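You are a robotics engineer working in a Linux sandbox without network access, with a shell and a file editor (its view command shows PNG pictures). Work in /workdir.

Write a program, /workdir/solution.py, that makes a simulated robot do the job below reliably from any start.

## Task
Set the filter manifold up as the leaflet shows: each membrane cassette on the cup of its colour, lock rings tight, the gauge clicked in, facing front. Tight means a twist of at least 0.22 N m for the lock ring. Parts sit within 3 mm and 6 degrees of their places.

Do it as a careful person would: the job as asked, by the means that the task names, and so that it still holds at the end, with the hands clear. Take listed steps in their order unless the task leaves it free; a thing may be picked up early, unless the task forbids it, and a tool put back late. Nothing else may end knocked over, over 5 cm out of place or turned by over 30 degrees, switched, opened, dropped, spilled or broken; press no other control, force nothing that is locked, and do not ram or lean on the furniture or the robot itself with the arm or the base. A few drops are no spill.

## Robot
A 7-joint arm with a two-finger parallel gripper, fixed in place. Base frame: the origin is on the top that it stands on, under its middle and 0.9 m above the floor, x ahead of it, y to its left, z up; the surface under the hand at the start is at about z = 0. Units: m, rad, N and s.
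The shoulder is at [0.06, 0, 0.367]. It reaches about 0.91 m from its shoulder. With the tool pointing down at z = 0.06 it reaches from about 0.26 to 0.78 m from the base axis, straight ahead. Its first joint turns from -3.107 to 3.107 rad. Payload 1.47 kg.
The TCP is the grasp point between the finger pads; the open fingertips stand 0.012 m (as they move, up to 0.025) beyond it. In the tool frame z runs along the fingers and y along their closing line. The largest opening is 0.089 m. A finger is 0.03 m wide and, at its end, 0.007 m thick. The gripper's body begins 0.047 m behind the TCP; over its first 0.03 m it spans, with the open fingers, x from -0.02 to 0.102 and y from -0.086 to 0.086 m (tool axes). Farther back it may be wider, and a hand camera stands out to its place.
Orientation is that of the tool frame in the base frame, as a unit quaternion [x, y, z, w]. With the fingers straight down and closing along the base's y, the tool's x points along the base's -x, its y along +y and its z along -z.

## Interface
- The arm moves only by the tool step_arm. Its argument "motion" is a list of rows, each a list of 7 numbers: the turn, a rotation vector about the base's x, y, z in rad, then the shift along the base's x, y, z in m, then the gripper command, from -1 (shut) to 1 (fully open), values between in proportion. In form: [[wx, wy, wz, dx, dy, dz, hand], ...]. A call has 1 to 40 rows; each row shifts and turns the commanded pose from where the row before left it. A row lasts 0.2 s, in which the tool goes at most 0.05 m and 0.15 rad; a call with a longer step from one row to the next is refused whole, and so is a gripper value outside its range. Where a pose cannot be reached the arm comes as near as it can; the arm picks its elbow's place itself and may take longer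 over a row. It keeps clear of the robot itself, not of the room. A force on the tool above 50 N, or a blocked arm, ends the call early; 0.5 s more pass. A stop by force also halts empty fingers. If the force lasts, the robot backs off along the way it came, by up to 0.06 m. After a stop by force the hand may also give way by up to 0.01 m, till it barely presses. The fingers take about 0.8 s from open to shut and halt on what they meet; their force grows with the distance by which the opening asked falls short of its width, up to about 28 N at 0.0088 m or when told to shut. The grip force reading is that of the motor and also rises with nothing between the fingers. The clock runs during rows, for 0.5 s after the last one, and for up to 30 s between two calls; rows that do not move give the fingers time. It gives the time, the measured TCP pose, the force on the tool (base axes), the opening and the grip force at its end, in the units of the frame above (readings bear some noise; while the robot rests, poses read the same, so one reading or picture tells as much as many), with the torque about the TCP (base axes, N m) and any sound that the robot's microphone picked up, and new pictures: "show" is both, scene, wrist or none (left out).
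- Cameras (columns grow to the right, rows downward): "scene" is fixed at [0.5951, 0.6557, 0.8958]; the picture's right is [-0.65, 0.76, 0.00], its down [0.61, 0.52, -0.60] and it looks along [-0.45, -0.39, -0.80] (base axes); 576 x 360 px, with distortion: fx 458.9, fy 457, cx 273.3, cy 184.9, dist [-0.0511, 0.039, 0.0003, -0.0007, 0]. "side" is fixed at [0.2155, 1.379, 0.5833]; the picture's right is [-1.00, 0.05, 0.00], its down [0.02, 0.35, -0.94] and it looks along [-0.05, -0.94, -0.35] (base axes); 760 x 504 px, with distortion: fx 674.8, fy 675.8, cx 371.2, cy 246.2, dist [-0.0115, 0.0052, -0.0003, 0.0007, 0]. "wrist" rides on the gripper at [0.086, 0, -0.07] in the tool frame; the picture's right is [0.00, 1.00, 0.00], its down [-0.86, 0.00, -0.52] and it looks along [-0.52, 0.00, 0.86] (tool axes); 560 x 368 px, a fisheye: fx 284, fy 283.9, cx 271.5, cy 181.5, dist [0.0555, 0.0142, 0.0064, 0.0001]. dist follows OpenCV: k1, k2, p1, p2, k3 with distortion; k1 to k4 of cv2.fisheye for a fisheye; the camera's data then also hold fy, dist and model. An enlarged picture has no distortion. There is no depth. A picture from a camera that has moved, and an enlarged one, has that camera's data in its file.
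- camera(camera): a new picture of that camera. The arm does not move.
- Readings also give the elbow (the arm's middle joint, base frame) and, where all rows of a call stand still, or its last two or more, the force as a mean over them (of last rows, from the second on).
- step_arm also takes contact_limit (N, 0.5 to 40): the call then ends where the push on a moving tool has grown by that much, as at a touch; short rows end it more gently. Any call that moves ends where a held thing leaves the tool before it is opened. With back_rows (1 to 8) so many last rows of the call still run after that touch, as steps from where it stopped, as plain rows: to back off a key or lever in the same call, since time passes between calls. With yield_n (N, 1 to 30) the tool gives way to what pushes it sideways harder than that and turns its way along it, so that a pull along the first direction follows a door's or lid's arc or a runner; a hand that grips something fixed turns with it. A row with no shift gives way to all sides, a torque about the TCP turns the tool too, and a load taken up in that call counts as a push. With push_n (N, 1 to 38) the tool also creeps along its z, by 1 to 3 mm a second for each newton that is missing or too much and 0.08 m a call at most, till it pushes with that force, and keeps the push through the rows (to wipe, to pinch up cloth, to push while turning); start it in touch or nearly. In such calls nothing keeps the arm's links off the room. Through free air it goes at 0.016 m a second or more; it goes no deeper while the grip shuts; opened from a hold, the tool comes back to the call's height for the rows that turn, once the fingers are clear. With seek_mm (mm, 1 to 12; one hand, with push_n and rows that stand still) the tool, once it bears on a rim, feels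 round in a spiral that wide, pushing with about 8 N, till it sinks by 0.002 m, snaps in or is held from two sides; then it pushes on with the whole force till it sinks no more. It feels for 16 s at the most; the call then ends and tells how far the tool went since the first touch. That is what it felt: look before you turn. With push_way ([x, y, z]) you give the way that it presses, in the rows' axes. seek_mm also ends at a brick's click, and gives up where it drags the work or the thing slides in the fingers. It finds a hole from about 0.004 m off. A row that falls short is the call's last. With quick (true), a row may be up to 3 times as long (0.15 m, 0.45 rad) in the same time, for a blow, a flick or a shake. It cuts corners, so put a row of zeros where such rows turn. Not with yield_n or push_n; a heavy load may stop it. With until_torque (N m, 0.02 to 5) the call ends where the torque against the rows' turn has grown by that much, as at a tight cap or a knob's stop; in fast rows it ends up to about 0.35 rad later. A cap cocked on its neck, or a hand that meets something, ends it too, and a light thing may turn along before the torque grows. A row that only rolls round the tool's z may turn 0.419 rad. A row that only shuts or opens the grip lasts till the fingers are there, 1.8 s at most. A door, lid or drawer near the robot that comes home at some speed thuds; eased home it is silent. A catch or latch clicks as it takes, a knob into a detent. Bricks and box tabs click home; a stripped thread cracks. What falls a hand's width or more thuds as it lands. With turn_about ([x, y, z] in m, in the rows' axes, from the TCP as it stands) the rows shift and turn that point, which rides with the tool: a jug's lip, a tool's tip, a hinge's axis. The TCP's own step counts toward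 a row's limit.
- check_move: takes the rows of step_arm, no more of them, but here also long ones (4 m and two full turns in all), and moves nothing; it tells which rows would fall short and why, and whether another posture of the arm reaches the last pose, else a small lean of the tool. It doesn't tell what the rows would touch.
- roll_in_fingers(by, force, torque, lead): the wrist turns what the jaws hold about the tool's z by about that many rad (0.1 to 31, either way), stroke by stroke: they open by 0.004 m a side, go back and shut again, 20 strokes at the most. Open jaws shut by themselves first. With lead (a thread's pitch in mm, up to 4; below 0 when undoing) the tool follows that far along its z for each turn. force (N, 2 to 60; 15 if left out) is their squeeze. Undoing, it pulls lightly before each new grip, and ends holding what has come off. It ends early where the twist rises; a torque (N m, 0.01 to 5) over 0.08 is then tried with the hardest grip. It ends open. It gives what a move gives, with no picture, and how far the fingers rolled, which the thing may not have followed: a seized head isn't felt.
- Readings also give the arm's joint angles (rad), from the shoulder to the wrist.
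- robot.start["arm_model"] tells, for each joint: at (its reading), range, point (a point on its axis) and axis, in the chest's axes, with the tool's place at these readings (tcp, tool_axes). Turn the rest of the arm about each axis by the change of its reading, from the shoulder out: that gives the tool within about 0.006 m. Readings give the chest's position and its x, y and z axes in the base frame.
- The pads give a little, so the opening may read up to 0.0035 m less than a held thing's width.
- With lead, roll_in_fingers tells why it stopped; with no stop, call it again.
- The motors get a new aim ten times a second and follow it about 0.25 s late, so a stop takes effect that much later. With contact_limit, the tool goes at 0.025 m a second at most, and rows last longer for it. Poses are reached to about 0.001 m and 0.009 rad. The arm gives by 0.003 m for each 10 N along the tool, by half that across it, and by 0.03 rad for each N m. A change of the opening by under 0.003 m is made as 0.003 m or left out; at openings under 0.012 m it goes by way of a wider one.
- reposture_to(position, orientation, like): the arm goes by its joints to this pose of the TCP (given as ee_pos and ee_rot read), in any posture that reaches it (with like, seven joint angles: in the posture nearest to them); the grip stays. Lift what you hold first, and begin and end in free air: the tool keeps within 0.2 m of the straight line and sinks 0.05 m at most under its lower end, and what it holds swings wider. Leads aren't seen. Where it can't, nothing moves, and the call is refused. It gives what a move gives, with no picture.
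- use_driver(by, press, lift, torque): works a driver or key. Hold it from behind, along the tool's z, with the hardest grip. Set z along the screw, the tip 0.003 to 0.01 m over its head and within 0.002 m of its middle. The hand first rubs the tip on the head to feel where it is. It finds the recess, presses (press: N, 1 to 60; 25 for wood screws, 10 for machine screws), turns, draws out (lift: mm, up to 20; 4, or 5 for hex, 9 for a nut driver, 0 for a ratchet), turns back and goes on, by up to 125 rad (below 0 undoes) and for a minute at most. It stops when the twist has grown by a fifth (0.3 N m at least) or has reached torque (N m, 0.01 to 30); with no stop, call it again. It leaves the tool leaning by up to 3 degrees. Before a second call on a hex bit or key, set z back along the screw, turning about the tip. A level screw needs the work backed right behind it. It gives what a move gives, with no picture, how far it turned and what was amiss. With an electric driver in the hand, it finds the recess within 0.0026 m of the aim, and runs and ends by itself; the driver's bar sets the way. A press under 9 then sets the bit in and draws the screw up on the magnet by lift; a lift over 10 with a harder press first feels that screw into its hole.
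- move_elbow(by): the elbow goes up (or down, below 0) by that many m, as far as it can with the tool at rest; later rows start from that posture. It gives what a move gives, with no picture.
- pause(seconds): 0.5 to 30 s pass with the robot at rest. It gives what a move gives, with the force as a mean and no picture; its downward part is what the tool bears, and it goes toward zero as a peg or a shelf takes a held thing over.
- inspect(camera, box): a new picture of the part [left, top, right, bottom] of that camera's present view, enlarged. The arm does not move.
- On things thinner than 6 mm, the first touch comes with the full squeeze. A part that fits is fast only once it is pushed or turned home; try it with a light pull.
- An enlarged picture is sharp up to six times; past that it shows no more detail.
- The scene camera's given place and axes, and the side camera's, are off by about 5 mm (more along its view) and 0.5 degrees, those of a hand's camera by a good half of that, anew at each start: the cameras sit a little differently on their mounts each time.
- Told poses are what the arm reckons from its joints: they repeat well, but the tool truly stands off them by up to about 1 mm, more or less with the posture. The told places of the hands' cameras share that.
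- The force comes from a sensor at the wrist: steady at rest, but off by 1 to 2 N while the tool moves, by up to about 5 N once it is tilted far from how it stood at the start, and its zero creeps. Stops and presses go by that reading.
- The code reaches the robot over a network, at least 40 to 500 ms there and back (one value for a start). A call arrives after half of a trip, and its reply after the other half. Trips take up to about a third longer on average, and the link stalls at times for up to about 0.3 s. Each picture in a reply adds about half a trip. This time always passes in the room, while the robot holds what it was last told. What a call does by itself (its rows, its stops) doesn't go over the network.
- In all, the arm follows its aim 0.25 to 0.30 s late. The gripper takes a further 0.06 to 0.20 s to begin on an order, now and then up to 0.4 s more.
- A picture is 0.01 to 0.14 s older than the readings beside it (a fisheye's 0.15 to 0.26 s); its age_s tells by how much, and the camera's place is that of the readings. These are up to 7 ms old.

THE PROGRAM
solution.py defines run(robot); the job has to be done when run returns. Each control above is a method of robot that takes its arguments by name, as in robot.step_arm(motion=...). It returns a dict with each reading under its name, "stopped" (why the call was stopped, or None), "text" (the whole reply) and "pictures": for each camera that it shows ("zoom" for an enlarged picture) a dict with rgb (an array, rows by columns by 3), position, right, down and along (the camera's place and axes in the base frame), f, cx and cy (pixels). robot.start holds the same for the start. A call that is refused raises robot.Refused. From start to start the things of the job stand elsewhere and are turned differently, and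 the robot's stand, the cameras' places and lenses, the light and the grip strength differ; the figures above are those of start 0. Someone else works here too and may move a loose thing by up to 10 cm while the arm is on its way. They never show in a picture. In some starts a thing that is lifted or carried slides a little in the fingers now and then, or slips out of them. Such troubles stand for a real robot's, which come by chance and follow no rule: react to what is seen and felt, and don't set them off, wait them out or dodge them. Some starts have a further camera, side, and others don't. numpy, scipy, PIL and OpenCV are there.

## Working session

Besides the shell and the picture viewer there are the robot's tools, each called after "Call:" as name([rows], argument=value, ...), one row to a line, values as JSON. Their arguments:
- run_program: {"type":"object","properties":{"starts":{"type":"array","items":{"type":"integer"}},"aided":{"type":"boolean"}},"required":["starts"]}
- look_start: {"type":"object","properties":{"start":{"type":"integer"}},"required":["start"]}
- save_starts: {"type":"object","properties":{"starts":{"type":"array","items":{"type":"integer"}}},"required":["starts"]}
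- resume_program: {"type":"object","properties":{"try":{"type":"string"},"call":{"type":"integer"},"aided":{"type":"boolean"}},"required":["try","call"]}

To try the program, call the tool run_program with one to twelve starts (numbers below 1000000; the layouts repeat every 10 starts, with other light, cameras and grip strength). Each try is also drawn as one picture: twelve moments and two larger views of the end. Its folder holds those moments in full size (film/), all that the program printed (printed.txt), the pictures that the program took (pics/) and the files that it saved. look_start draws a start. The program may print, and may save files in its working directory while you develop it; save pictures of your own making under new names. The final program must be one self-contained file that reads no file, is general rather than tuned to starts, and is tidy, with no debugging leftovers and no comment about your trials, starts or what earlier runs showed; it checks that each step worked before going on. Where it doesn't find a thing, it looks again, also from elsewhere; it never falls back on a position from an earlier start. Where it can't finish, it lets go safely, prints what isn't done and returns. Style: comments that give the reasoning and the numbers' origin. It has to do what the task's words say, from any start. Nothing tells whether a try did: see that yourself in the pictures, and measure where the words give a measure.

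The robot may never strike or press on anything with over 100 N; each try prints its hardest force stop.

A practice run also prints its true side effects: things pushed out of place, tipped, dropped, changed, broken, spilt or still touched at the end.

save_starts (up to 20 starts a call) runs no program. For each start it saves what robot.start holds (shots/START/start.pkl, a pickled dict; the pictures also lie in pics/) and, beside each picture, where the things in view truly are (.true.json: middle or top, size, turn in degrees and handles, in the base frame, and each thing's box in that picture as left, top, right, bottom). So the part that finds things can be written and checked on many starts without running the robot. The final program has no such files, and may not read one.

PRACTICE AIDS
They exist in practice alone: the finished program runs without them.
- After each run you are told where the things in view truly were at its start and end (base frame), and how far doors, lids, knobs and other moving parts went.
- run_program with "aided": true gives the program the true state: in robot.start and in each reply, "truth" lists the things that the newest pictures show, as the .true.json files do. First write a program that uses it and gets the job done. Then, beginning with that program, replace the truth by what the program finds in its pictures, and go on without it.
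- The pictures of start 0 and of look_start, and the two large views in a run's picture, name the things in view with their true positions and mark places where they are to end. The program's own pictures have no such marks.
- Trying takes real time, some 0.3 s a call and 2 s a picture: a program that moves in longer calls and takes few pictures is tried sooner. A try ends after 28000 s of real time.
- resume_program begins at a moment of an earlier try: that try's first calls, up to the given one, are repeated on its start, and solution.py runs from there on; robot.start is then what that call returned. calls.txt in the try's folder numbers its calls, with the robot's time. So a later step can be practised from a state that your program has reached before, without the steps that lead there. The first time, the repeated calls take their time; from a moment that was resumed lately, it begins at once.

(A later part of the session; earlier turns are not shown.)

```bash
cd /workdir; cat src/g_survey.py src/h_eye.py
```

```text
# ---------------------------------------------------------------------------------------------
# Finding things in wide pictures.
# ---------------------------------------------------------------------------------------------
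def triangulate(views):
    """Points in space for the printed or patterned spots that two pictures share, and where they were seen from."""
    sift, spots, points = cv2.SIFT_create(contrastThreshold=0.012), [], [np.zeros((0, 6))]
    for view in views:
        keys, marks = sift.detectAndCompute(cv2.cvtColor(view.rgb, cv2.COLOR_RGB2GRAY), None)
        rays = view.rays(np.array([key.pt for key in keys]).reshape(-1, 2))
        free = view.shows(view.eye + 0.2 * rays)
        if free.sum() > 2:
            spots.append((view.eye, rays[free], marks[free]))
    for (eye_a, rays_a, marks_a), (eye_b, rays_b, marks_b) in combinations(spots, 2):
        pairs = np.array([(m.queryIdx, m.trainIdx) for m, n in cv2.BFMatcher().knnMatch(marks_a, marks_b, k=2)
                          if m.distance < 0.85 * n.distance], int).reshape(-1, 2)
        a, b = rays_a[pairs[:, 0]], rays_b[pairs[:, 1]]
        normal, base = np.cross(a, b), eye_b - eye_a
        sine = np.linalg.norm(normal, axis=1) + 1e-9
        depth = np.sum(np.cross(base, b) * normal, 1) / sine ** 2
        meet = (sine > 0.2) & (np.abs(normal @ base) / sine < 5 * MM) & (depth > 0.08) & (depth < 0.8)
        points.append(np.c_[eye_a + depth[:, None] * a, eye_a + 0 * a][meet])
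    return np.hsplit(np.concatenate(points), 2)


def find_leaflets(views):
    """Solids for the leaflets: sheets of 420 x 300 mm that stand on the bench and lean back by 28 degrees."""
    lean, solids = np.radians(28), []
    yaws, lines = np.radians(np.arange(0, 360, 1.5)), np.arange(0.15, 1.0, 0.004)
    points, eyes = triangulate(views)
    left = (points[:, 2] > 0.03) & (points[:, 2] < 0.28)
    while True:
        points, eyes = points[left], eyes[left]
        # For each way of facing, every point votes for the line on which its sheet would stand.
        feet = np.c_[-np.sin(yaws), np.cos(yaws), np.full(len(yaws), -np.tan(lean))] @ points.T
        votes = np.array([np.convolve(np.histogram(row, lines)[0], [1, 2, 3, 2, 1], "same") for row in feet])
        facing, line = np.unravel_index(votes.argmax(), votes.shape)
        frame = pose(turn(2, yaws[facing])) @ pose(turn(0, -lean), [0, lines[line] + 0.002, 0])
        x, y, z = carry(np.linalg.inv(frame), points).T
        along = np.sort(x[np.abs(y) < 0.012])
        if len(along) < 20:
            return solids
        first = along[np.argmax(np.searchsorted(along, along + 0.42) - np.arange(len(along)))]
        sheet = (x >= first) & (x < first + 0.42) & (np.abs(y) < 0.012)
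        low, high = np.percentile(x[sheet], [1, 99])
        unseen = np.clip(0.42 - (high - low), 0.015, 0.06)
        left = (np.abs(y) > 0.05) | (x < low - 0.1) | (x > high + 0.1)
        if np.sum(z[sheet] > 0.11) >= max(8, 0.15 * sheet.sum()):  # only a leaflet is that tall
            solids.append(box(frame, (low - unseen, 0, 0), (high + unseen, 0.1, 0.3), 10 * MM))
            left &= ~blocks(solids[-1], eyes + unit(points - eyes), eyes)  # its look-alike panels give false points


# The bench is mapped in 5 mm cells and searched in squares of 10 x 10 cells, as far as the arm reaches.
MAP = np.stack(np.meshgrid(np.arange(-50, 200), np.arange(-190, 190), [2], indexing="ij"), -1)[:, :, 0] * 5 * MM


def squares(cells):
    return cells.reshape(len(cells) // 10, 10, -1, 10, *cells.shape[2:]).swapaxes(1, 2).reshape(-1, 100, *cells.shape[2:])


SPOTS = squares(MAP).mean(1) * [1, 1, 0]


def clutter(views):
    """How strong the edges are in each cell: under 0.2 on bare bench, over 0.5 on things, NaN if unseen."""
    total, weight = np.zeros(MAP.shape[:2]), np.zeros(MAP.shape[:2])
    for view in views:
        nearness = view.shows(MAP.reshape(-1, 3)).reshape(total.shape) / np.sum((MAP - view.eye) ** 2, -1)
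        strength = sample(view.edges(1.4)[0], view.project(MAP))[..., 0]
        total += nearness * np.minimum(np.sqrt(strength) / 0.08, 1)
        weight += nearness
    return np.where(weight > 0, cv2.GaussianBlur(total / np.maximum(weight, 1e-9), (0, 0), 1.5), np.nan)


def busy_spots(cells):
    return SPOTS[(squares(cells) > 0.35).any(1) & (np.linalg.norm(SPOTS[:, :2] - SHOULDER[:2], axis=1) < 0.9)]


def bare_spots(cells, beside):
    """(x, y, 0, room) of spots with over 45 mm of bare bench all round.  The floor looks bare too,
    so they have to be on the same bare stretch as one of the places `beside`."""
    room = cv2.distanceTransform(np.uint8(cells < 0.3), cv2.DIST_L2, 5) * 5 * MM
    stretches = cv2.connectedComponents(np.uint8(room > 0.01))[1]
    near = np.min([np.linalg.norm(MAP - place, axis=-1) for place in beside], 0) < 0.07
    bare = np.isin(stretches, stretches[near]) & (room > 0.045)
    return np.dstack([MAP * [1, 1, 0], room])[::4, ::4][bare[::4, ::4]]


def shade(views, shape, frame, skin, share=0.25):
    """'red', 'yellow', 'blue', 'dark', 'grey' or 'light'.  Hues lie so far apart that a colour cast doesn't matter."""
    hue, saturation, brightness = paint(views, shape, frame, skin).T
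    coloured = (saturation > 0.33) & (brightness > 0.2)
    if coloured.sum() > share * len(hue):
        return max(COLOURS, key=lambda name: np.cos(np.radians(hue[coloured] - COLOURS[name])).sum())
    return ("dark", "grey", "light")[np.searchsorted([0.28, 0.5], np.median(brightness) if len(hue) else 0.4)]


def best_views(views, point, count):
    seeing = [view for view in views if view.shows(point + grid(0.015, 0.015), 6).mean() > 0.6]
    return sorted(seeing, key=lambda view: view.pixel_size(point))[:count]


def scan(views, shape, middle, rests, spots, suits, most):
    """The best poses of a shape that lies in one of the `rests` at one of the spots and that `suits`."""
    def strongest(found, count):
        kept = []
        for score, frame in sorted(found, key=lambda item: -item[0]):
            apart = [np.linalg.norm(carry(frame - other, [middle, 2 * middle]), axis=1).max() for _, other in kept]
            if len(kept) < count and score > 0.15 and min(apart, default=1) > 0.015 and suits(frame):
                kept.append((score, frame))
        return kept

    found = []
    for spot in spots:
        near = best_views(views, spot + carry(rests[0], [middle])[0], 3)
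        found += [climb(near, shape, shifted(rest, spot), [(28, 4)]) for rest in rests]
    return strongest([climb(views, shape, frame, [(6, 2)]) for _, frame in strongest(found, 2 * most)], most)


def find_manifold(views, spots):
    """The manifold's pose and its cups' colours from barb to port, or None: three coloured bands in a row."""
    def band(frame):  # from above it is a thin sickle, and the camera may still be a few mm off
        return shade(views, CUP_SHAPE, frame, [(21.4, 59), (21.4, 54), (21.4, 49), (25, 49)], share=0.025)

    cups = scan(views, CUP_SHAPE, 0.06 * UP, [pose()], spots, lambda frame: band(frame) in COLOURS, 10)
    rows = []
    for (_, first), (_, second) in permutations(cups, 2):
        span = (second - first)[:3, 3]
        for count in (1, 2):  # the two are neighbours or the two ends
            if abs(np.linalg.norm(span) - count * CUP_SPACING) < 0.012:
                start = pose(turn(2, np.arctan2(span[1], span[0])), first[:3, 3])
                fits = [climb(views, CUP_SHAPE, shifted(start, i * span / count), [(6, 2)]) for i in range(3)]
                colours = [band(at) for _, at in fits]
                if set(colours) == set(COLOURS):
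                    rows.append((sum(score for score, _ in fits), [at[:3, 3] for _, at in fits], colours))
    if not rows:
        return None
    _, places, colours = max(rows, key=lambda row: row[0])
    ways = []
    for step in (1, -1):
        frame = in_line(places[::step])
        port = climb(views, PORT_SHAPE, frame @ pose(place=[PORT_OFFSET, 0, 0]), [(4, 2)])
        brass = shade(views, PORT_SHAPE, port[1], [(7.5, 54.1)]) == "yellow"
        ways.append((port[0] + brass, frame, colours[::step]))
    return max(ways, key=lambda way: way[0])[1:]


# ---------------------------------------------------------------------------------------------
# The wrist camera.
# ---------------------------------------------------------------------------------------------
class Eye:
    """Takes pictures with the arm at rest and measures things in them."""

    def __init__(self, arm, bench):
        self.arm, self.bench = arm, bench
        self.mount = pose()
        self.drifts = []
        self.lens = arm.robot.camera(camera="wrist")["pictures"]["wrist"]

    def view_from(self, tool, opening):
        """The camera as it would stand with the tool there, for working out what it would see."""
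        right, down, along, position = (tool @ CAMERA_ON_TOOL)[:3].T
        picture = dict(self.lens, right=right, down=down, along=along, position=position)
        return View(picture, opening, self.mount, self.bench.screens)

    def developed(self, picture):
        """The camera's told place is steadily about 1 mm off the tool's, which is what the arm goes by."""
        self.drifts.append(picture["position"] - (self.arm.tool @ CAMERA_ON_TOOL)[:3, 3])
        picture = dict(picture, position=picture["position"] - np.mean(self.drifts[-20:], 0))
        return View(picture, self.arm.width, self.mount, self.bench.screens)

    def wide(self):
        self.arm.rest()
        return self.developed(self.arm.robot.camera(camera="wrist")["pictures"]["wrist"])

    def close(self, point, radius):
        """An enlarged picture of a ball of this radius round a point."""
        self.arm.rest()
        view = self.view_from(self.arm.tool, self.arm.width)
        half = np.clip(1.1 * radius / view.pixel_size(point), 31, 170)  # 31 px: the sixfold limit of detail
        middle = np.clip(view.project(point), half, view.size - half)
        reply = self.arm.robot.inspect(camera="wrist", box=np.r_[middle - half, middle + half].tolist())
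        return self.developed(reply["pictures"]["zoom"])

    def calibrate(self, sightings, places):
        """Work out the camera's mount, and the places, from (number of a place, view, where it appeared).

        A sighting is good to 0.4 mm across the line of sight and 1 mm along it; the mount is told to
        2.5 mm and 0.3 degrees, and things stand on the bench, at z = 0, to the arm's 0.5 mm.
        """
        seen = [(i, view.told, carry(np.linalg.inv(view.frame), [point])[0]) for i, view, point in sightings]

        def unpack(x):
            return nudged(pose(), x[:6] * np.repeat([2.5 * MM, 0.005], 3)), places + x[6:].reshape(-1, 3) * MM

        def misses(x):
            mount, moved = unpack(x)
            found = [x[:6], moved[:, 2] / (0.5 * MM)]
            for i, told, local in seen:
                miss = carry(np.linalg.inv(told @ mount), moved[i:i + 1])[0] - local
                depth = miss @ unit(local) * unit(local)
                found.append(2 * np.arcsinh(((miss - depth) / (0.4 * MM) + depth / MM) / 2))
            return np.concatenate(found)

        self.mount[:], places = unpack(least_squares(misses, np.zeros(6 + places.size)).x)
        return places


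def foremost(tries, count):
    """The poses of the best few of some (score, pose)."""
    return [frame for _, frame in sorted(tries, key=lambda item: -item[0])[:count]]


def turned(kind, frame, axis, angle):
    """A part's pose after a turn about an axis through its middle."""
    middle = carry(frame, [kind.middle])[0]
    return pose(rotation(angle * axis), middle) @ shifted(frame, -middle)


def locate(views, kind, frame, reach, others, yaws=(0,)):
    """Measure a part that rests within `reach` mm of a pose, give or take a turn; returns (pose, quality)."""
    upright = kind is not GAUGE and abs(frame[2, 2]) > 0.99
    tries = [climb(views, kind.shape, turned(kind, frame, UP, yaw), [(reach, 1.5), (1.5, 0.5)], others=others)
             for yaw in ((0,) if upright else yaws)]
    return refine(views, kind.shape, foremost(tries, 1)[0], freedom(2, 0.7, 0.015, 0 if upright else 0.08), others)


def likeliest(views, kind, fits, others):
    """Of some (pose, quality), the one that explains the most edges.  A cassette that is upside down
    shows all the outline that it has on an upright one too, so the share alone would not do."""
    return max(fits, key=lambda fit: (fit[1] - 0.4) * sum(
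        len(view.outline(kind.shape, fit[0], 2 * MM, others)[0]) for view in views))


def locate_fallen(views, kind, middle, others):
    """Measure a part that rests on the bench in any way, near a point; returns (pose, quality)."""
    tries = [climb(views, kind.rough, shifted(rest, middle * [1, 1, 0]), [(14, 2)], others=others)
             for rest in kind.standing + kind.lying]
    fits = [locate(views, kind, start, 6, others, np.radians(range(-9, 10, 3))) for start in foremost(tries, 6)]
    return likeliest(views, kind, fits, others)


def locate_askew(views, kind, middle, others):
    """Measure a part that leans on something, in two or more pictures; returns (pose, quality).

    The ways that its axis may point are tried so closely that its ends are never more than 3 mm off.
    """
    count = int(4 * np.pi * (kind.size / 0.005) ** 2)
    axes = turn(2, np.arange(count) * np.pi * (3 - np.sqrt(5))) @ turn(1, np.arccos(np.linspace(1, -1, count)))
    if kind is GAUGE:  # it stands in a hole or lies, but leans only a little
        axes = np.array([rest[:3, :3] for rest in kind.standing + kind.lying])
    starts = pose(axes, middle - axes @ kind.middle)
    fits = []
    for start in foremost([climb(views, kind.rough, start, [(15, 3)], np.eye(3), others) for start in starts], 8):
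        tries = [climb(views, kind.shape, turned(kind, start, nudge, 1), [(3, 1)], np.eye(3), others)
                 for nudge in grid(0.002, 0.002, np.eye(3)) / kind.size]
        fits.append(refine(views, kind.shape, foremost(tries, 1)[0], freedom(2, 2, 0.08, 0.08), others))
    return likeliest(views, kind, fits, others)


def locate_held(view, kind, frame):
    """Measure a part in the fingers; returns (pose, quality).  Between flat pads it can only slide and pitch.

    One picture tells its pose to about 1 mm and 2 degrees, which is no better than the grasp was aimed.
    So a small difference is only half believed; a large one means that it has slid, and that is downward.
    """
    x, y, z = view.tool[:3, :3].T
    side = unit(np.cross(y, UP))
    down, pads = np.cross(y, side), view.tool[:3, 3] + 0.015 * z

    def spread(sink, slide, pitch):
        pivot = np.cross(y, frame[:3, 3] - pads)
        return np.array([[*down * sink * MM, 0, 0, 0], [*side * slide * MM, 0, 0, 0], [*y * 0.5 * MM, 0, 0, 0],
                         [*pivot * pitch, *y * pitch], [0, 0, 0, *x * 0.008]]).T

    def unlikely(start, offsets):
        """What a pose gives up against others that look the same: 0.01 a mm sideways and 0.005 a degree."""
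        moved = carry(start @ np.linalg.inv(frame), [pads])[0] + offsets - pads
        return 10 * np.abs(moved @ side) + 0.3 * angle_between(start[:3, 2], frame[:3, 2])

    def best(start, offsets, step):
        scores = match([view], kind.shape, start, offsets, step) - unlikely(start, offsets)
        return scores.max(), shifted(start, offsets[scores.argmax()])

    sinks, slides = np.meshgrid(np.arange(-0.008, 2 * kind.middle[2], 1.5 * MM), np.arange(-9, 10, 1.5) * MM)
    tries = []
    for pitch in np.radians(range(-32, 33, 4)):
        pitched = pose(rotation(pitch * y), pads) @ shifted(frame, -pads)
        _, start = best(pitched, np.outer(sinks, down) + np.outer(slides, side), 1.5 * MM)
        tries.append(best(start, grid(1.5 * MM, 0.5 * MM, np.array([down, side, y])), 0.5 * MM))
    fits = [refine([view], kind.shape, start, spread(2, 0.7, 0.05)) for start in foremost(tries, 3)]
    slid = max(fits, key=lambda fit: fit[1] - 2 * unlikely(fit[0], 0))
    kept = refine([view], kind.shape, frame, spread(0.6, 0.6, 0.012))
    return slid if slid[1] > kept[1] + 0.08 else kept


def locate_seat(view, seat, shape, others):
    _, frame = climb([view], shape, seat.frame, [(3, 0.75)], others=others)
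    return refine([view], shape, frame, freedom(1.5, 0.5, 0), others)


def locate_seated(views, kind, frame, others):
    """Measure a part that should sit in this pose, but may be higher or lower; returns (pose, quality)."""
    _, frame = climb(views, kind.shape, frame, [(8, 0.5)], UP[None], others)
    _, frame = climb(views, kind.shape, frame, [(1.5, 0.5)], np.eye(3)[:2 if len(views) == 1 else 3], others)
    return refine(views, kind.shape, frame, freedom(1, 2, 0.04, 0.08 * (kind is GAUGE)), others)


def dial_side_up(views, frame):
    """The gauge's pose with the white dial, not the black back, on its -y side."""
    front, back = (np.sum(paint(views, GAUGE_SHAPE, frame, [(12, z)], GAUGE_SHAPE[1].frame)[:, 2].clip(0, 0.7) - 0.35)
                   for z in (20.1, -0.1))
    return frame if front >= back else frame @ pose(turn(2, np.pi))


def described(views, kind, frame):
    """A measured part, with what its colours tell."""
    frame = dial_side_up(views, frame) if kind is GAUGE else frame
    return Part(kind, frame, shade(views, kind.shape, frame, kind.skin))
```

```bash
cd /workdir; cat src/i_plan.py src/j_scout.py
```

```text
# ---------------------------------------------------------------------------------------------
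# Choosing grasps.  A grasp is the tool's pose in the part's frame.  The hand may lean about the
# fingers' closing line by any angle, which serves beside the stand, far out, and for fallen parts.
# ---------------------------------------------------------------------------------------------
FINGER_GAP = 6 * MM  # between a part and each open finger; parts are measured to about 1 mm
RELEASE_GAP = 3.5 * MM  # less will do for letting go, as the part is then midway between them
SQUEEZE = 10 * MM  # asking for 8.8 mm less than a part's width gives the full grip
CLEAR_HEIGHT = 0.095  # the tallest loose part, a funnel, is 75 mm high
HOVER = 0.075  # from a lock ring, this lifts the fingertips 9 mm clear of its funnel


@cache
def grasp_groups(kind):
    """For each hold and lean, the grasps that are firm and leave the palm clear: (hold, grasps, costs)."""
    groups = []
    for hold in kind.holds:
        width = hold.width * MM
        axis = np.arange(*hold.band, 0.5)[:, None] * MM * UP
        for lean in np.radians(range(-150, 151, 15)):
            # The part's axis passes through one of these points of the pad, at any height.
            pads = np.array([(x, 0, -back) for x, back in ((0, 0), (-9, 0), (9, 0), (0, 8), (0, 16))]) * MM
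            pads = pads[:1 if lean == 0 else 5] + fingertip(width) * UP
            step = max(1, np.ptp(hold.band) // 20) * (1 if lean == 0 else 2)
            heights = np.arange(hold.band[0] - 4, hold.band[1], step) * MM
            axes = turn(2, hold.spin) @ turn(1, np.pi + lean)
            grasps = pose(axes, (heights[:, None, None] * UP - pads @ axes.T).reshape(-1, 3))
            x, _, z = np.moveaxis(carry(np.linalg.inv(grasps), axis) - fingertip(width) * UP, -1, 0)
            touch = (np.abs(x) < PAD_HALF_WIDTH - MM) & (z < 0) & (z > 2 * MM - PAD_LENGTH)
            length = touch.sum(1) * 0.5 * MM
            centre = (touch @ axis[:, 2]) / np.maximum(touch.sum(1), 1)
            costs = 1.3 * abs(lean) + 6 * MM / (length + MM) + 8 * np.abs(centre - kind.middle[2])
            costs += 15 * np.abs(np.sum(touch * x, 1)) / np.maximum(touch.sum(1), 1)
            palm = hand_gap(grasps, hand_balls(width + 2 * FINGER_GAP), kind.bulk)
            good = (length >= (9 if hold.width == 40 else 4) * MM) & (palm > 0)
            if good.any():
                groups.append((hold, grasps[good], costs[good]))
    return sorted(groups, key=lambda group: group[2].min())


@dataclass(eq=False)
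class Stop:
    """Where a part is picked up or put down: the poses it may have there, and how far it must rise to be free."""
    frames: np.ndarray
    rise: float = 20 * MM  # the longest stem is 14 mm
    gap: float = RELEASE_GAP
    landmark: tuple = None  # (shape, pose) of what the camera should see there
    seat: Seat = None


def stop_at(kind, frames, **details):
    frames = np.reshape(frames, (-1, 1, 4, 4))
    return Stop((frames if kind is GAUGE else frames @ SPINS).reshape(-1, 4, 4), **details)


def seat_stop(kind, seat):
    rise = (kind.entry - kind.release + 9) * MM
    return stop_at(kind, seat.place_of(kind.release), rise=rise, landmark=(seat.shape, seat.frame), seat=seat)


def part_stop(part):
    return stop_at(part.kind, part.frame, gap=FINGER_GAP, landmark=(part.kind.shape, part.frame))


def way_in(tools, rise):
    """Four poses for each tool pose: hovering over all loose things, halfway, straight above, and itself."""
    above = shifted(tools, rise * UP)
    hover = shifted(above, -max(0.06 - rise, 0.015) * tools[..., :3, 2])
    hover[..., 2, 3] = np.maximum(hover[..., 2, 3], CLEAR_HEIGHT + 0.025)
    return np.stack([hover, (hover + above) / 2, above, tools], -3)


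@dataclass(eq=False)
class Leg:
    """The way in to a stop: the tool's poses, the posture at the first of them, and the part's pose at the last."""
    cost: float
    tools: np.ndarray
    joints: np.ndarray
    frame: np.ndarray


class Planner:
    def __init__(self, arm, eye, bench):
        self.arm, self.eye, self.bench = arm, eye, bench
        self.refused = []  # tool poses that the robot would not go to, or that did not serve

    def untried(self, tools):
        differences = np.abs(tools[..., None, :, :] - np.reshape(self.refused, (-1, 4, 4)))
        return (differences.max((-1, -2)) > 0.02).all(-1)

    def hand_costs(self, part, hold, grasps, stop, slack=0.0):
        """The ways in for all grasps and all the stop's poses, and what each costs in nearness to other things."""
        solids, balls = self.bench.solids(part), hand_balls(hold.width * MM + 2 * stop.gap)
        ways = way_in(stop.frames @ grasps[:, None], stop.rise)
        # What the part stands on is meant to be close.  The tips stand further out once they have closed.
        foot = stop.frames[0, :3, 3]
        under = [solid for solid in solids if solid is BENCH or solid.distance(foot) < 0.03 and solid not in STAND]
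        shut = hand_balls(hold.width * MM)
        free = hand_gap(ways[:, :, 3], np.r_[balls, shut[shut[:, 3] == 0]], under) > -slack
        free[free] = self.untried(ways[free][:, 3]) & (hand_gap(ways[free][:, :3], balls, under) > -slack).all(1)
        room = hand_gap(ways[free], balls, [solid for solid in solids if solid not in under]).min(1)
        carried = (ways @ np.linalg.inv(grasps)[:, None, None])[free][:, :2]
        room = np.minimum(room, hand_gap(carried, as_balls(part.kind.corners), solids).min(1) + 6 * MM)
        costs = np.full(free.shape, np.inf)
        costs[free] = 1.5 * crowding(room, 0.012)
        return ways, costs

    def best_leg(self, part, hold, ways, costs, stop):
        """The best of the ways in for one grasp, counting the arm's posture and the camera's view."""
        opening, best = hold.width * MM + 2 * stop.gap, Leg(np.inf, None, None, None)
        free = np.flatnonzero(np.isfinite(costs))
        rough = costs[free] + rough_postures(ways[free][:, ::3], self.arm.joints)[1].min(-1).max(-1)
        for i, estimate in sorted(zip(free, rough), key=lambda item: item[1])[:10]:
            if estimate >= best.cost:
                break
            cost, joints = posture_path(ways[i], hand_balls(opening), self.bench.solids(part), self.arm.joints)
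            if np.isfinite(cost) and stop.landmark:
                others = self.bench.shapes(stop.frames[0, :3, 3], stop.landmark[1])
                share = self.eye.view_from(ways[i, 0], opening).outline(*stop.landmark, 5 * MM, others)[2]
                cost += 3 * max(0.8 - share, 0)
            if cost + costs[i] < best.cost:
                best = Leg(cost + costs[i], ways[i], joints[0], stop.frames[i])
        return best

    def leg(self, part, hold, grasp, stop):
        """The way to put a held part down at a stop, or None.  It may have slid, so the tips may just touch there."""
        ways, costs = self.hand_costs(part, hold, grasp[None], stop, slack=3.5 * MM)
        leg = self.best_leg(part, hold, ways[0], costs[0], stop) if np.isfinite(costs).any() else None
        return leg if leg and np.isfinite(leg.cost) else None

    def transfer(self, part, start, goal):
        """The best grasp that serves at both stops, as (hold, grasp, leg at the start), or None."""
        best, least = None, np.inf
        for hold, grasps, costs in grasp_groups(part.kind):
            if least < costs.min() + 1.0:  # two legs cost about 1 at the best
                break
            ends = []
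            for stop in (start, goal):
                ends.append(self.hand_costs(part, hold, grasps, stop))
                free = np.isfinite(ends[-1][1]).any(1)
                ends, grasps, costs = [(ways[free], more[free]) for ways, more in ends], grasps[free], costs[free]
            # A higher grasp often clears more turns of the hand, and so more postures of the arm.
            barred = sum(np.isinf(more).mean(1) for _, more in ends)
            promise = costs + barred + sum(more.min(1) for _, more in ends)
            for i in dict.fromkeys([*np.argsort(promise)[:1], *np.argsort(barred + 0.01 * costs)[:1]]):
                first = self.best_leg(part, hold, ends[0][0][i], ends[0][1][i], start)
                if costs[i] + first.cost < least:
                    total = costs[i] + first.cost + self.best_leg(part, hold, ends[1][0][i], ends[1][1][i], goal).cost
                    if total < least:
                        best, least = (hold, grasps[i], first), total
        return best

    def parkings(self, part):
        """Stops at which to put a part down and take it anew, the handiest first.

        Upright is best.  One that is upside down has to go by way of its side, as the hand can't get under it.
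        """
        def unhandy(places):  # the arm has the most ways to reach a place 0.45 m from its column
            return np.abs(np.linalg.norm(places[..., :2] - SHOULDER[:2], axis=-1) - 0.45)

        kind, bench = part.kind, self.bench
        holes = [hole for hole in sorted(bench.holes, key=unhandy)
                 if all(np.linalg.norm((hole - other.middle)[:2]) > 0.035 for other in bench.loose)]
        bare, spots = bench.bare[:, :3], []
        room = np.min([bench.bare[:, 3]] + [solid.distance(bare + 0.07 * UP) for solid in bench.solids(part)
                                            if solid is not BENCH], 0)
        room = np.min([room] + [solid.distance(bare) for solid in bench.things(part)], 0)
        merit = np.minimum(room, 0.14) - 0.25 * unhandy(bare) - 0.08 * np.linalg.norm(bare - part.middle, axis=1)
        for i in np.argsort(-merit):
            if len(spots) < 3 and room[i] > 0.045 and all(np.linalg.norm(bare[i] - spot) > 0.12 for spot in spots):
                spots.append(bare[i])
        upright = pose(turn(2, YAWS if kind is GAUGE else [0]), kind.in_rack * MM * UP)
        stops = [stop_at(kind, shifted(upright, place)) for place in (holes if kind.in_rack else spots)]
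        side = kind.resting(min(kind.rests, key=lambda axes: abs(axes[2, 2])))
        sides = np.concatenate([SPINS @ side @ SPINS[spin] for spin in (0, 12)])
        return stops + [Stop(shifted(sides, spot)) for spot in spots]

    def stroke(self, seat, tips, width, lengths):
        """A turn of the upright hand round a seat, with its tips at a height and closed to a width (both in mm).

        It is as many steps of 15 degrees long as there is room for, out of `lengths`.  Returns the tool's
        pose at its start, its angle, and the posture HOVER above that; or None.
        """
        balls, solids = hand_balls(width * MM + 2 * FINGER_GAP), self.bench.solids()
        tools = seat.place_of(tips) @ SPINS[::-1] @ pose(turn(1, np.pi), fingertip(width * MM) * UP)
        around = [solid for solid in solids if solid.distance(seat.place_of(90)[:3, 3]) > 0.01]
        costs = np.where(self.untried(tools), crowding(hand_gap(tools, balls, around), 0.008), np.inf)
        best, least = None, np.inf
        for steps in lengths:
            bother = 6 / max(steps, 1)  # short strokes take many grips
            for first in range(len(tools) if least > bother + 1.5 else 0):
                turns = np.arange(first, first + steps + 1) % len(tools)
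                if costs[turns].max() + bother < least:
                    path = np.array([shifted(tools[first], HOVER * UP), *tools[turns]])
                    cost, joints = posture_path(path, balls, solids, self.arm.joints)
                    if cost + costs[turns].max() + bother < least:
                        best, least = (tools[first], steps * YAWS[1], joints[0]), cost + costs[turns].max() + bother
        return best


# ---------------------------------------------------------------------------------------------
# Taking stock of the bench.
# ---------------------------------------------------------------------------------------------
SWEEP_HEIGHT = 0.31  # keeps the fingertips 30 mm above a leaflet that hasn't been found yet
SEAT_CLARITY = 0.35  # as a part's clarity, but the held part and its shadow cover some of a seat


def stations(point):
    """Tool poses that have the camera look at a point from all round, 40 degrees off the vertical:
    steep enough to see past neighbours, flat enough to show a clear funnel's lines apart."""
    level = SPINS[::2, :3, :3] @ turn(1, np.pi)
    sight = level @ [-np.sin(0.7), 0, np.cos(0.7)]
    return np.concatenate([pose(axes, point - distance * sight - axes @ CAMERA_ON_TOOL[:3, 3])
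                           for axes in (level, level @ turn(1, -0.35)) for distance in (0.25, 0.32)])


class Scout:
    def __init__(self, arm, eye, bench):
        self.arm, self.eye, self.bench = arm, eye, bench
        self.background = None  # the bench's clutter without the loose parts

    def go_to(self, tool, floor=CLEAR_HEIGHT):
        balls, solids = hand_balls(self.arm.opening), self.bench.solids()
        cost, joints = posture_path(tool[None], balls, solids, self.arm.joints)
        return np.isfinite(cost) and self.arm.travel(joints[0], balls, solids, floor)

    def sweep(self, aside):
        """Wide pictures of all that the arm reaches: an arc looking inward at the stand, then one looking out."""
        self.arm.grip(FULL_OPENING)
        arcs = [(bearing, 0.33, np.pi) for bearing in range(-80, 81, 40)]
        arcs += [(bearing, 0.36, 0.2) for bearing in np.linspace(90, -90, 9)]
        views = []
        for bearing, radius, spin in arcs:
            way = turn(2, np.radians(bearing + aside))
            tool = pose(way @ turn(2, spin) @ turn(1, np.pi), way @ [radius, 0, SWEEP_HEIGHT] + [SHOULDER[0], 0, 0])
            if self.go_to(tool, SWEEP_HEIGHT - 0.025):
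                views.append(self.eye.wide())
        return views

    def face(self, shape, frame, middle, earlier):
        """Go to where the camera sees a shape well, from another side than in the `earlier` views."""
        balls, solids = hand_balls(self.arm.opening), self.bench.solids()
        tools = stations(middle)
        tools = tools[(hand_gap(tools, balls, solids) > 0.01) & (tools[:, 2, 3] > CLEAR_HEIGHT + 0.025)]
        sights = middle - (tools @ CAMERA_ON_TOOL)[:, :3, 3]
        costs = rough_postures(tools, self.arm.joints)[1].min(-1, initial=np.inf) + 6 * np.linalg.norm(sights, axis=1)
        for view in earlier:
            costs += 5 * np.maximum(0.9 - angle_between(sights, middle - view.eye), 0)
        others = self.bench.shapes(middle, frame)
        for i in np.flatnonzero(np.isfinite(costs)):
            costs[i] += 4 * (1 - self.eye.view_from(tools[i], self.arm.opening).outline(shape, frame, 6 * MM, others)[2])
        return any(np.isfinite(costs[i]) and self.go_to(tools[i]) for i in np.argsort(costs)[:6])

    def calibrate(self):
        """Look at the cups and the port from four sides.  That measures them, and the camera's mount too."""
        seats, sides, shots = self.bench.seats, [], []
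        for _ in range(4):
            if self.face(seats[1].shape, seats[1].frame, seats[1].middle, sides):
                sides.append(self.eye.view_from(self.arm.tool, self.arm.opening))
                shots += [(i, self.eye.close(seat.middle, 0.035)) for i, seat in enumerate(seats)
                          if sides[-1].shows(seat.middle + grid(0.02, 0.02), 10).mean() > 0.8]
        for reach in (9, 2):
            sightings = []
            for i, view in shots:
                shape, others = seats[i].shape, self.bench.shapes(seats[i].middle, seats[i].frame)
                _, frame = climb([view], shape, seats[i].frame, [(reach, 1.5), (1.5, 0.5)], view.frame[:3, :2].T, others)
                frame, quality = refine([view], shape, frame, freedom(3, 3, 0), others)
                if quality > 0.55:
                    sightings.append((i, view, frame[:3, 3]))
            if len(sightings) < 6:
                return False
            places = self.eye.calibrate(sightings, np.array([seat.frame[:3, 3] for seat in seats]))
            self.bench.set_manifold(places, [seat.name for seat in seats])
        return True

    def find_seats(self):
        """Sweep till the manifold is found and measured, if need be again from in between; returns the views."""
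        views = []
        for aside in (0, 11, -6):
            views += self.sweep(aside)
            if not self.bench.leaflets:
                self.bench.leaflets = find_leaflets(views)
                self.bench.update()
            found = find_manifold(views, busy_spots(clutter(views)))
            if found:
                frame, colours = found
                places = carry(frame, np.outer([-CUP_SPACING, 0, CUP_SPACING, PORT_OFFSET], [1, 0, 0]))
                self.bench.set_manifold(places, [*colours, "port"])
                if self.calibrate():
                    return views
        raise Failed("the manifold was not found")

    def survey(self):
        """Find the leaflets, the manifold and the parts, which stand upright to begin with."""
        self.arm.move(shifted(self.arm.tool, max(SWEEP_HEIGHT + 0.02 - self.arm.tool[2, 3], 0) * UP), step=0.04)
        views = self.find_seats()
        self.take_stock(views, busy_spots(clutter(views)), [], fallen=False)
        if self.sought():
            views = self.sweep(17)
            self.take_stock(views, busy_spots(clutter(views)), [], fallen=False)
        self.background = clutter(views)
        places = [part.frame[:3, 3] for part in self.bench.loose]
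        self.bench.bare = bare_spots(self.background, places + [seat.frame[:3, 3] for seat in self.bench.seats])
        for place in places:
            self.background[np.linalg.norm(MAP - place, axis=-1) < 0.05] = 0.15

    def sought(self):
        """The kinds of which a part is missing, the plainest to see first, as they rule out their places."""
        return [kind for kind in (CASSETTE, RING, SUPPORT, GAUGE, FUNNEL) if self.bench.missing(kind)]

    def circle(self, place):
        """Wide pictures of a place on the bench from four sides."""
        self.arm.grip(FULL_OPENING)
        views, place = [], place * [1, 1, 0]
        while len(views) < 4 and self.face(RING_SHAPE, pose(place=place), place + 0.03 * UP, views):
            views.append(self.eye.wide())
        return views

    def search(self, near):
        """Look for missing parts where the bench has changed, and ever further round the place of the trouble.

        A part may have been moved by 0.1 m, and one that has fallen may have rolled anywhere.
        """
        manifold, views, rejected = self.bench.seats[1].frame[:3, 3], [], []
        for look, where, centre, reach in ((self.circle, near, near, 0.14), (self.sweep, 6, near, 0.3),
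                                           (self.circle, manifold, manifold, 0.24), (self.sweep, -11, near, 2.0)):
            if self.sought():
                views += look(where)
                cells = clutter(views)
                around = np.linalg.norm((MAP - centre)[..., :2], axis=-1) < reach
                changes = np.where(around, cells, np.minimum(cells, cells - self.background + 0.2))
                self.take_stock(views, busy_spots(changes), rejected, fallen=True)
            if where is manifold:
                for kind in self.sought():
                    for seat in self.bench.seats_for(kind):
                        if self.bench.missing(kind) and kind not in seat.stack:
                            self.look_on(seat, kind)

    def take_stock(self, views, spots, rejected, fallen):
        """Look for missing parts at some spots of the views, leaving out the places that have been `rejected`."""
        for kind in self.sought():
            for rank, frame in enumerate(self.candidates(views, kind, spots, rejected, fallen)):
                if self.bench.missing(kind) and self.vacant(kind, frame, rejected):
                    part = self.confirm(kind, frame, fallen, askew=fallen and rank < 2)
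                    if part:
                        self.bench.add(part)
                    else:
                        rejected.append(Part(kind, frame, ""))

    def vacant(self, kind, frame, rejected):
        middle = carry(frame, [kind.middle])[0]
        taken = self.bench.loose + [part for part in rejected if part.kind is kind]
        return (all(solid.distance(middle) > -MM for solid in self.bench.things() + STAND[:2])
                and all(np.linalg.norm((part.middle - middle)[:2]) > 0.015 for part in taken))

    def candidates(self, views, kind, spots, rejected, fallen):
        def suits(frame):
            share = 0.08 if kind is CASSETTE else 0.4  # at a rough pose the thin coloured rim is mostly missed
            return (self.vacant(kind, frame, rejected)
                    and shade(views, kind.shape, frame, kind.skin, share) in self.bench.shades_sought(kind))

        holes, most = self.bench.holes, self.bench.missing(kind) + 3
        if kind is GAUGE and not fallen:  # it stands next to the supports
            spots = [2 * a - b for a, b in permutations(holes, 2) if np.linalg.norm(a - b) < 0.07] or spots
        found = scan(views, kind.rough, kind.middle, kind.standing + kind.lying * fallen, spots, suits, most)
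        if fallen and kind.in_rack:
            found += scan(views, kind.rough, kind.middle, kind.lying, [h + RACK_HEIGHT * UP for h in holes], suits, 2)
        return foremost(found, most)

    def confirm(self, kind, frame, fallen, askew):
        """Look closely at what may be a part, from a second side if in doubt; returns it if it is one."""
        views, middle = [], carry(frame, [kind.middle])[0]
        others = self.bench.shapes(middle)
        while len(views) < 2 and self.face(kind.shape, frame, middle, views):
            views.append(self.eye.close(middle, kind.size + (0.02 if fallen else 0.012)))
            fits = [locate(views, kind, frame, 6, others, np.radians(range(-16, 17, 8)))]
            if len(views) == 1 and (fallen or kind is GAUGE or fits[0][1] < 1.25 * kind.clarity):
                continue
            if fallen:
                fits.append(locate_fallen(views, kind, middle, others))
            if askew and max(quality for _, quality in fits) < 1.2 * kind.clarity:
                fits.append(locate_askew(views, kind, middle, others))
            found, quality = likeliest(views, kind, fits, others)
            part = described(views, kind, found)
            if quality > kind.clarity and part.shade in self.bench.shades_sought(kind):
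                return part
        return None

    def look_on(self, seat, kind, in_view=False):
        """Look for a part on a seat from up to three sides; returns it, or None if it isn't there.

        One that sits right is noted on the seat's stack, any other among the loose parts.
        """
        wanted = seat.fitted(kind)
        middle = carry(wanted, [kind.middle])[0]
        views, others = [], self.bench.shapes(middle)
        for _ in range(3):
            seat.stack.append(kind)  # till more is known, the arm keeps clear of it
            if in_view and not views or self.face(kind.shape, wanted, middle, views):
                views.append(self.eye.close(middle, kind.size + (0.02 if views else 0.008)))
            seat.stack.pop()
            found, quality = locate_seated(views, kind, wanted, others) if views else (wanted, 0)
            part = described(views, kind, found)
            if quality > 0.85 * kind.clarity and seat.takes(part):
                seat.stack.append(kind)
                return part
        if len(views) < 2:
            return None
        found, quality = likeliest(views, kind, [(found, quality), locate_askew(views, kind, middle, others)], others)
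        part = described(views, kind, found)
        if quality < 0.85 * kind.clarity or part.shade not in self.bench.shades_sought(kind):
            return None
        if seat.takes(part):
            seat.stack.append(kind)
        else:
            self.bench.add(part)
        return part

    def audit(self, near):
        """Make sure that the seats round a place of trouble are still there, with their parts on them."""
        for seat in self.bench.seats:
            if (np.linalg.norm((seat.middle - near)[:2]) < 0.12 and not seat.fast
                    and self.face(seat.shape, seat.frame, seat.middle, [])):
                view, others = self.eye.close(seat.middle, seat.size + 0.008), self.bench.shapes(seat.middle, seat.frame)
                if all(locate_seat(view, seat, shape, others)[1] < SEAT_CLARITY for shape in (seat.shape, seat.shape[:1])):
                    self.find_seats()
                while seat.stack and not self.look_on(seat, seat.stack.pop(), in_view=True):
                    continue
```

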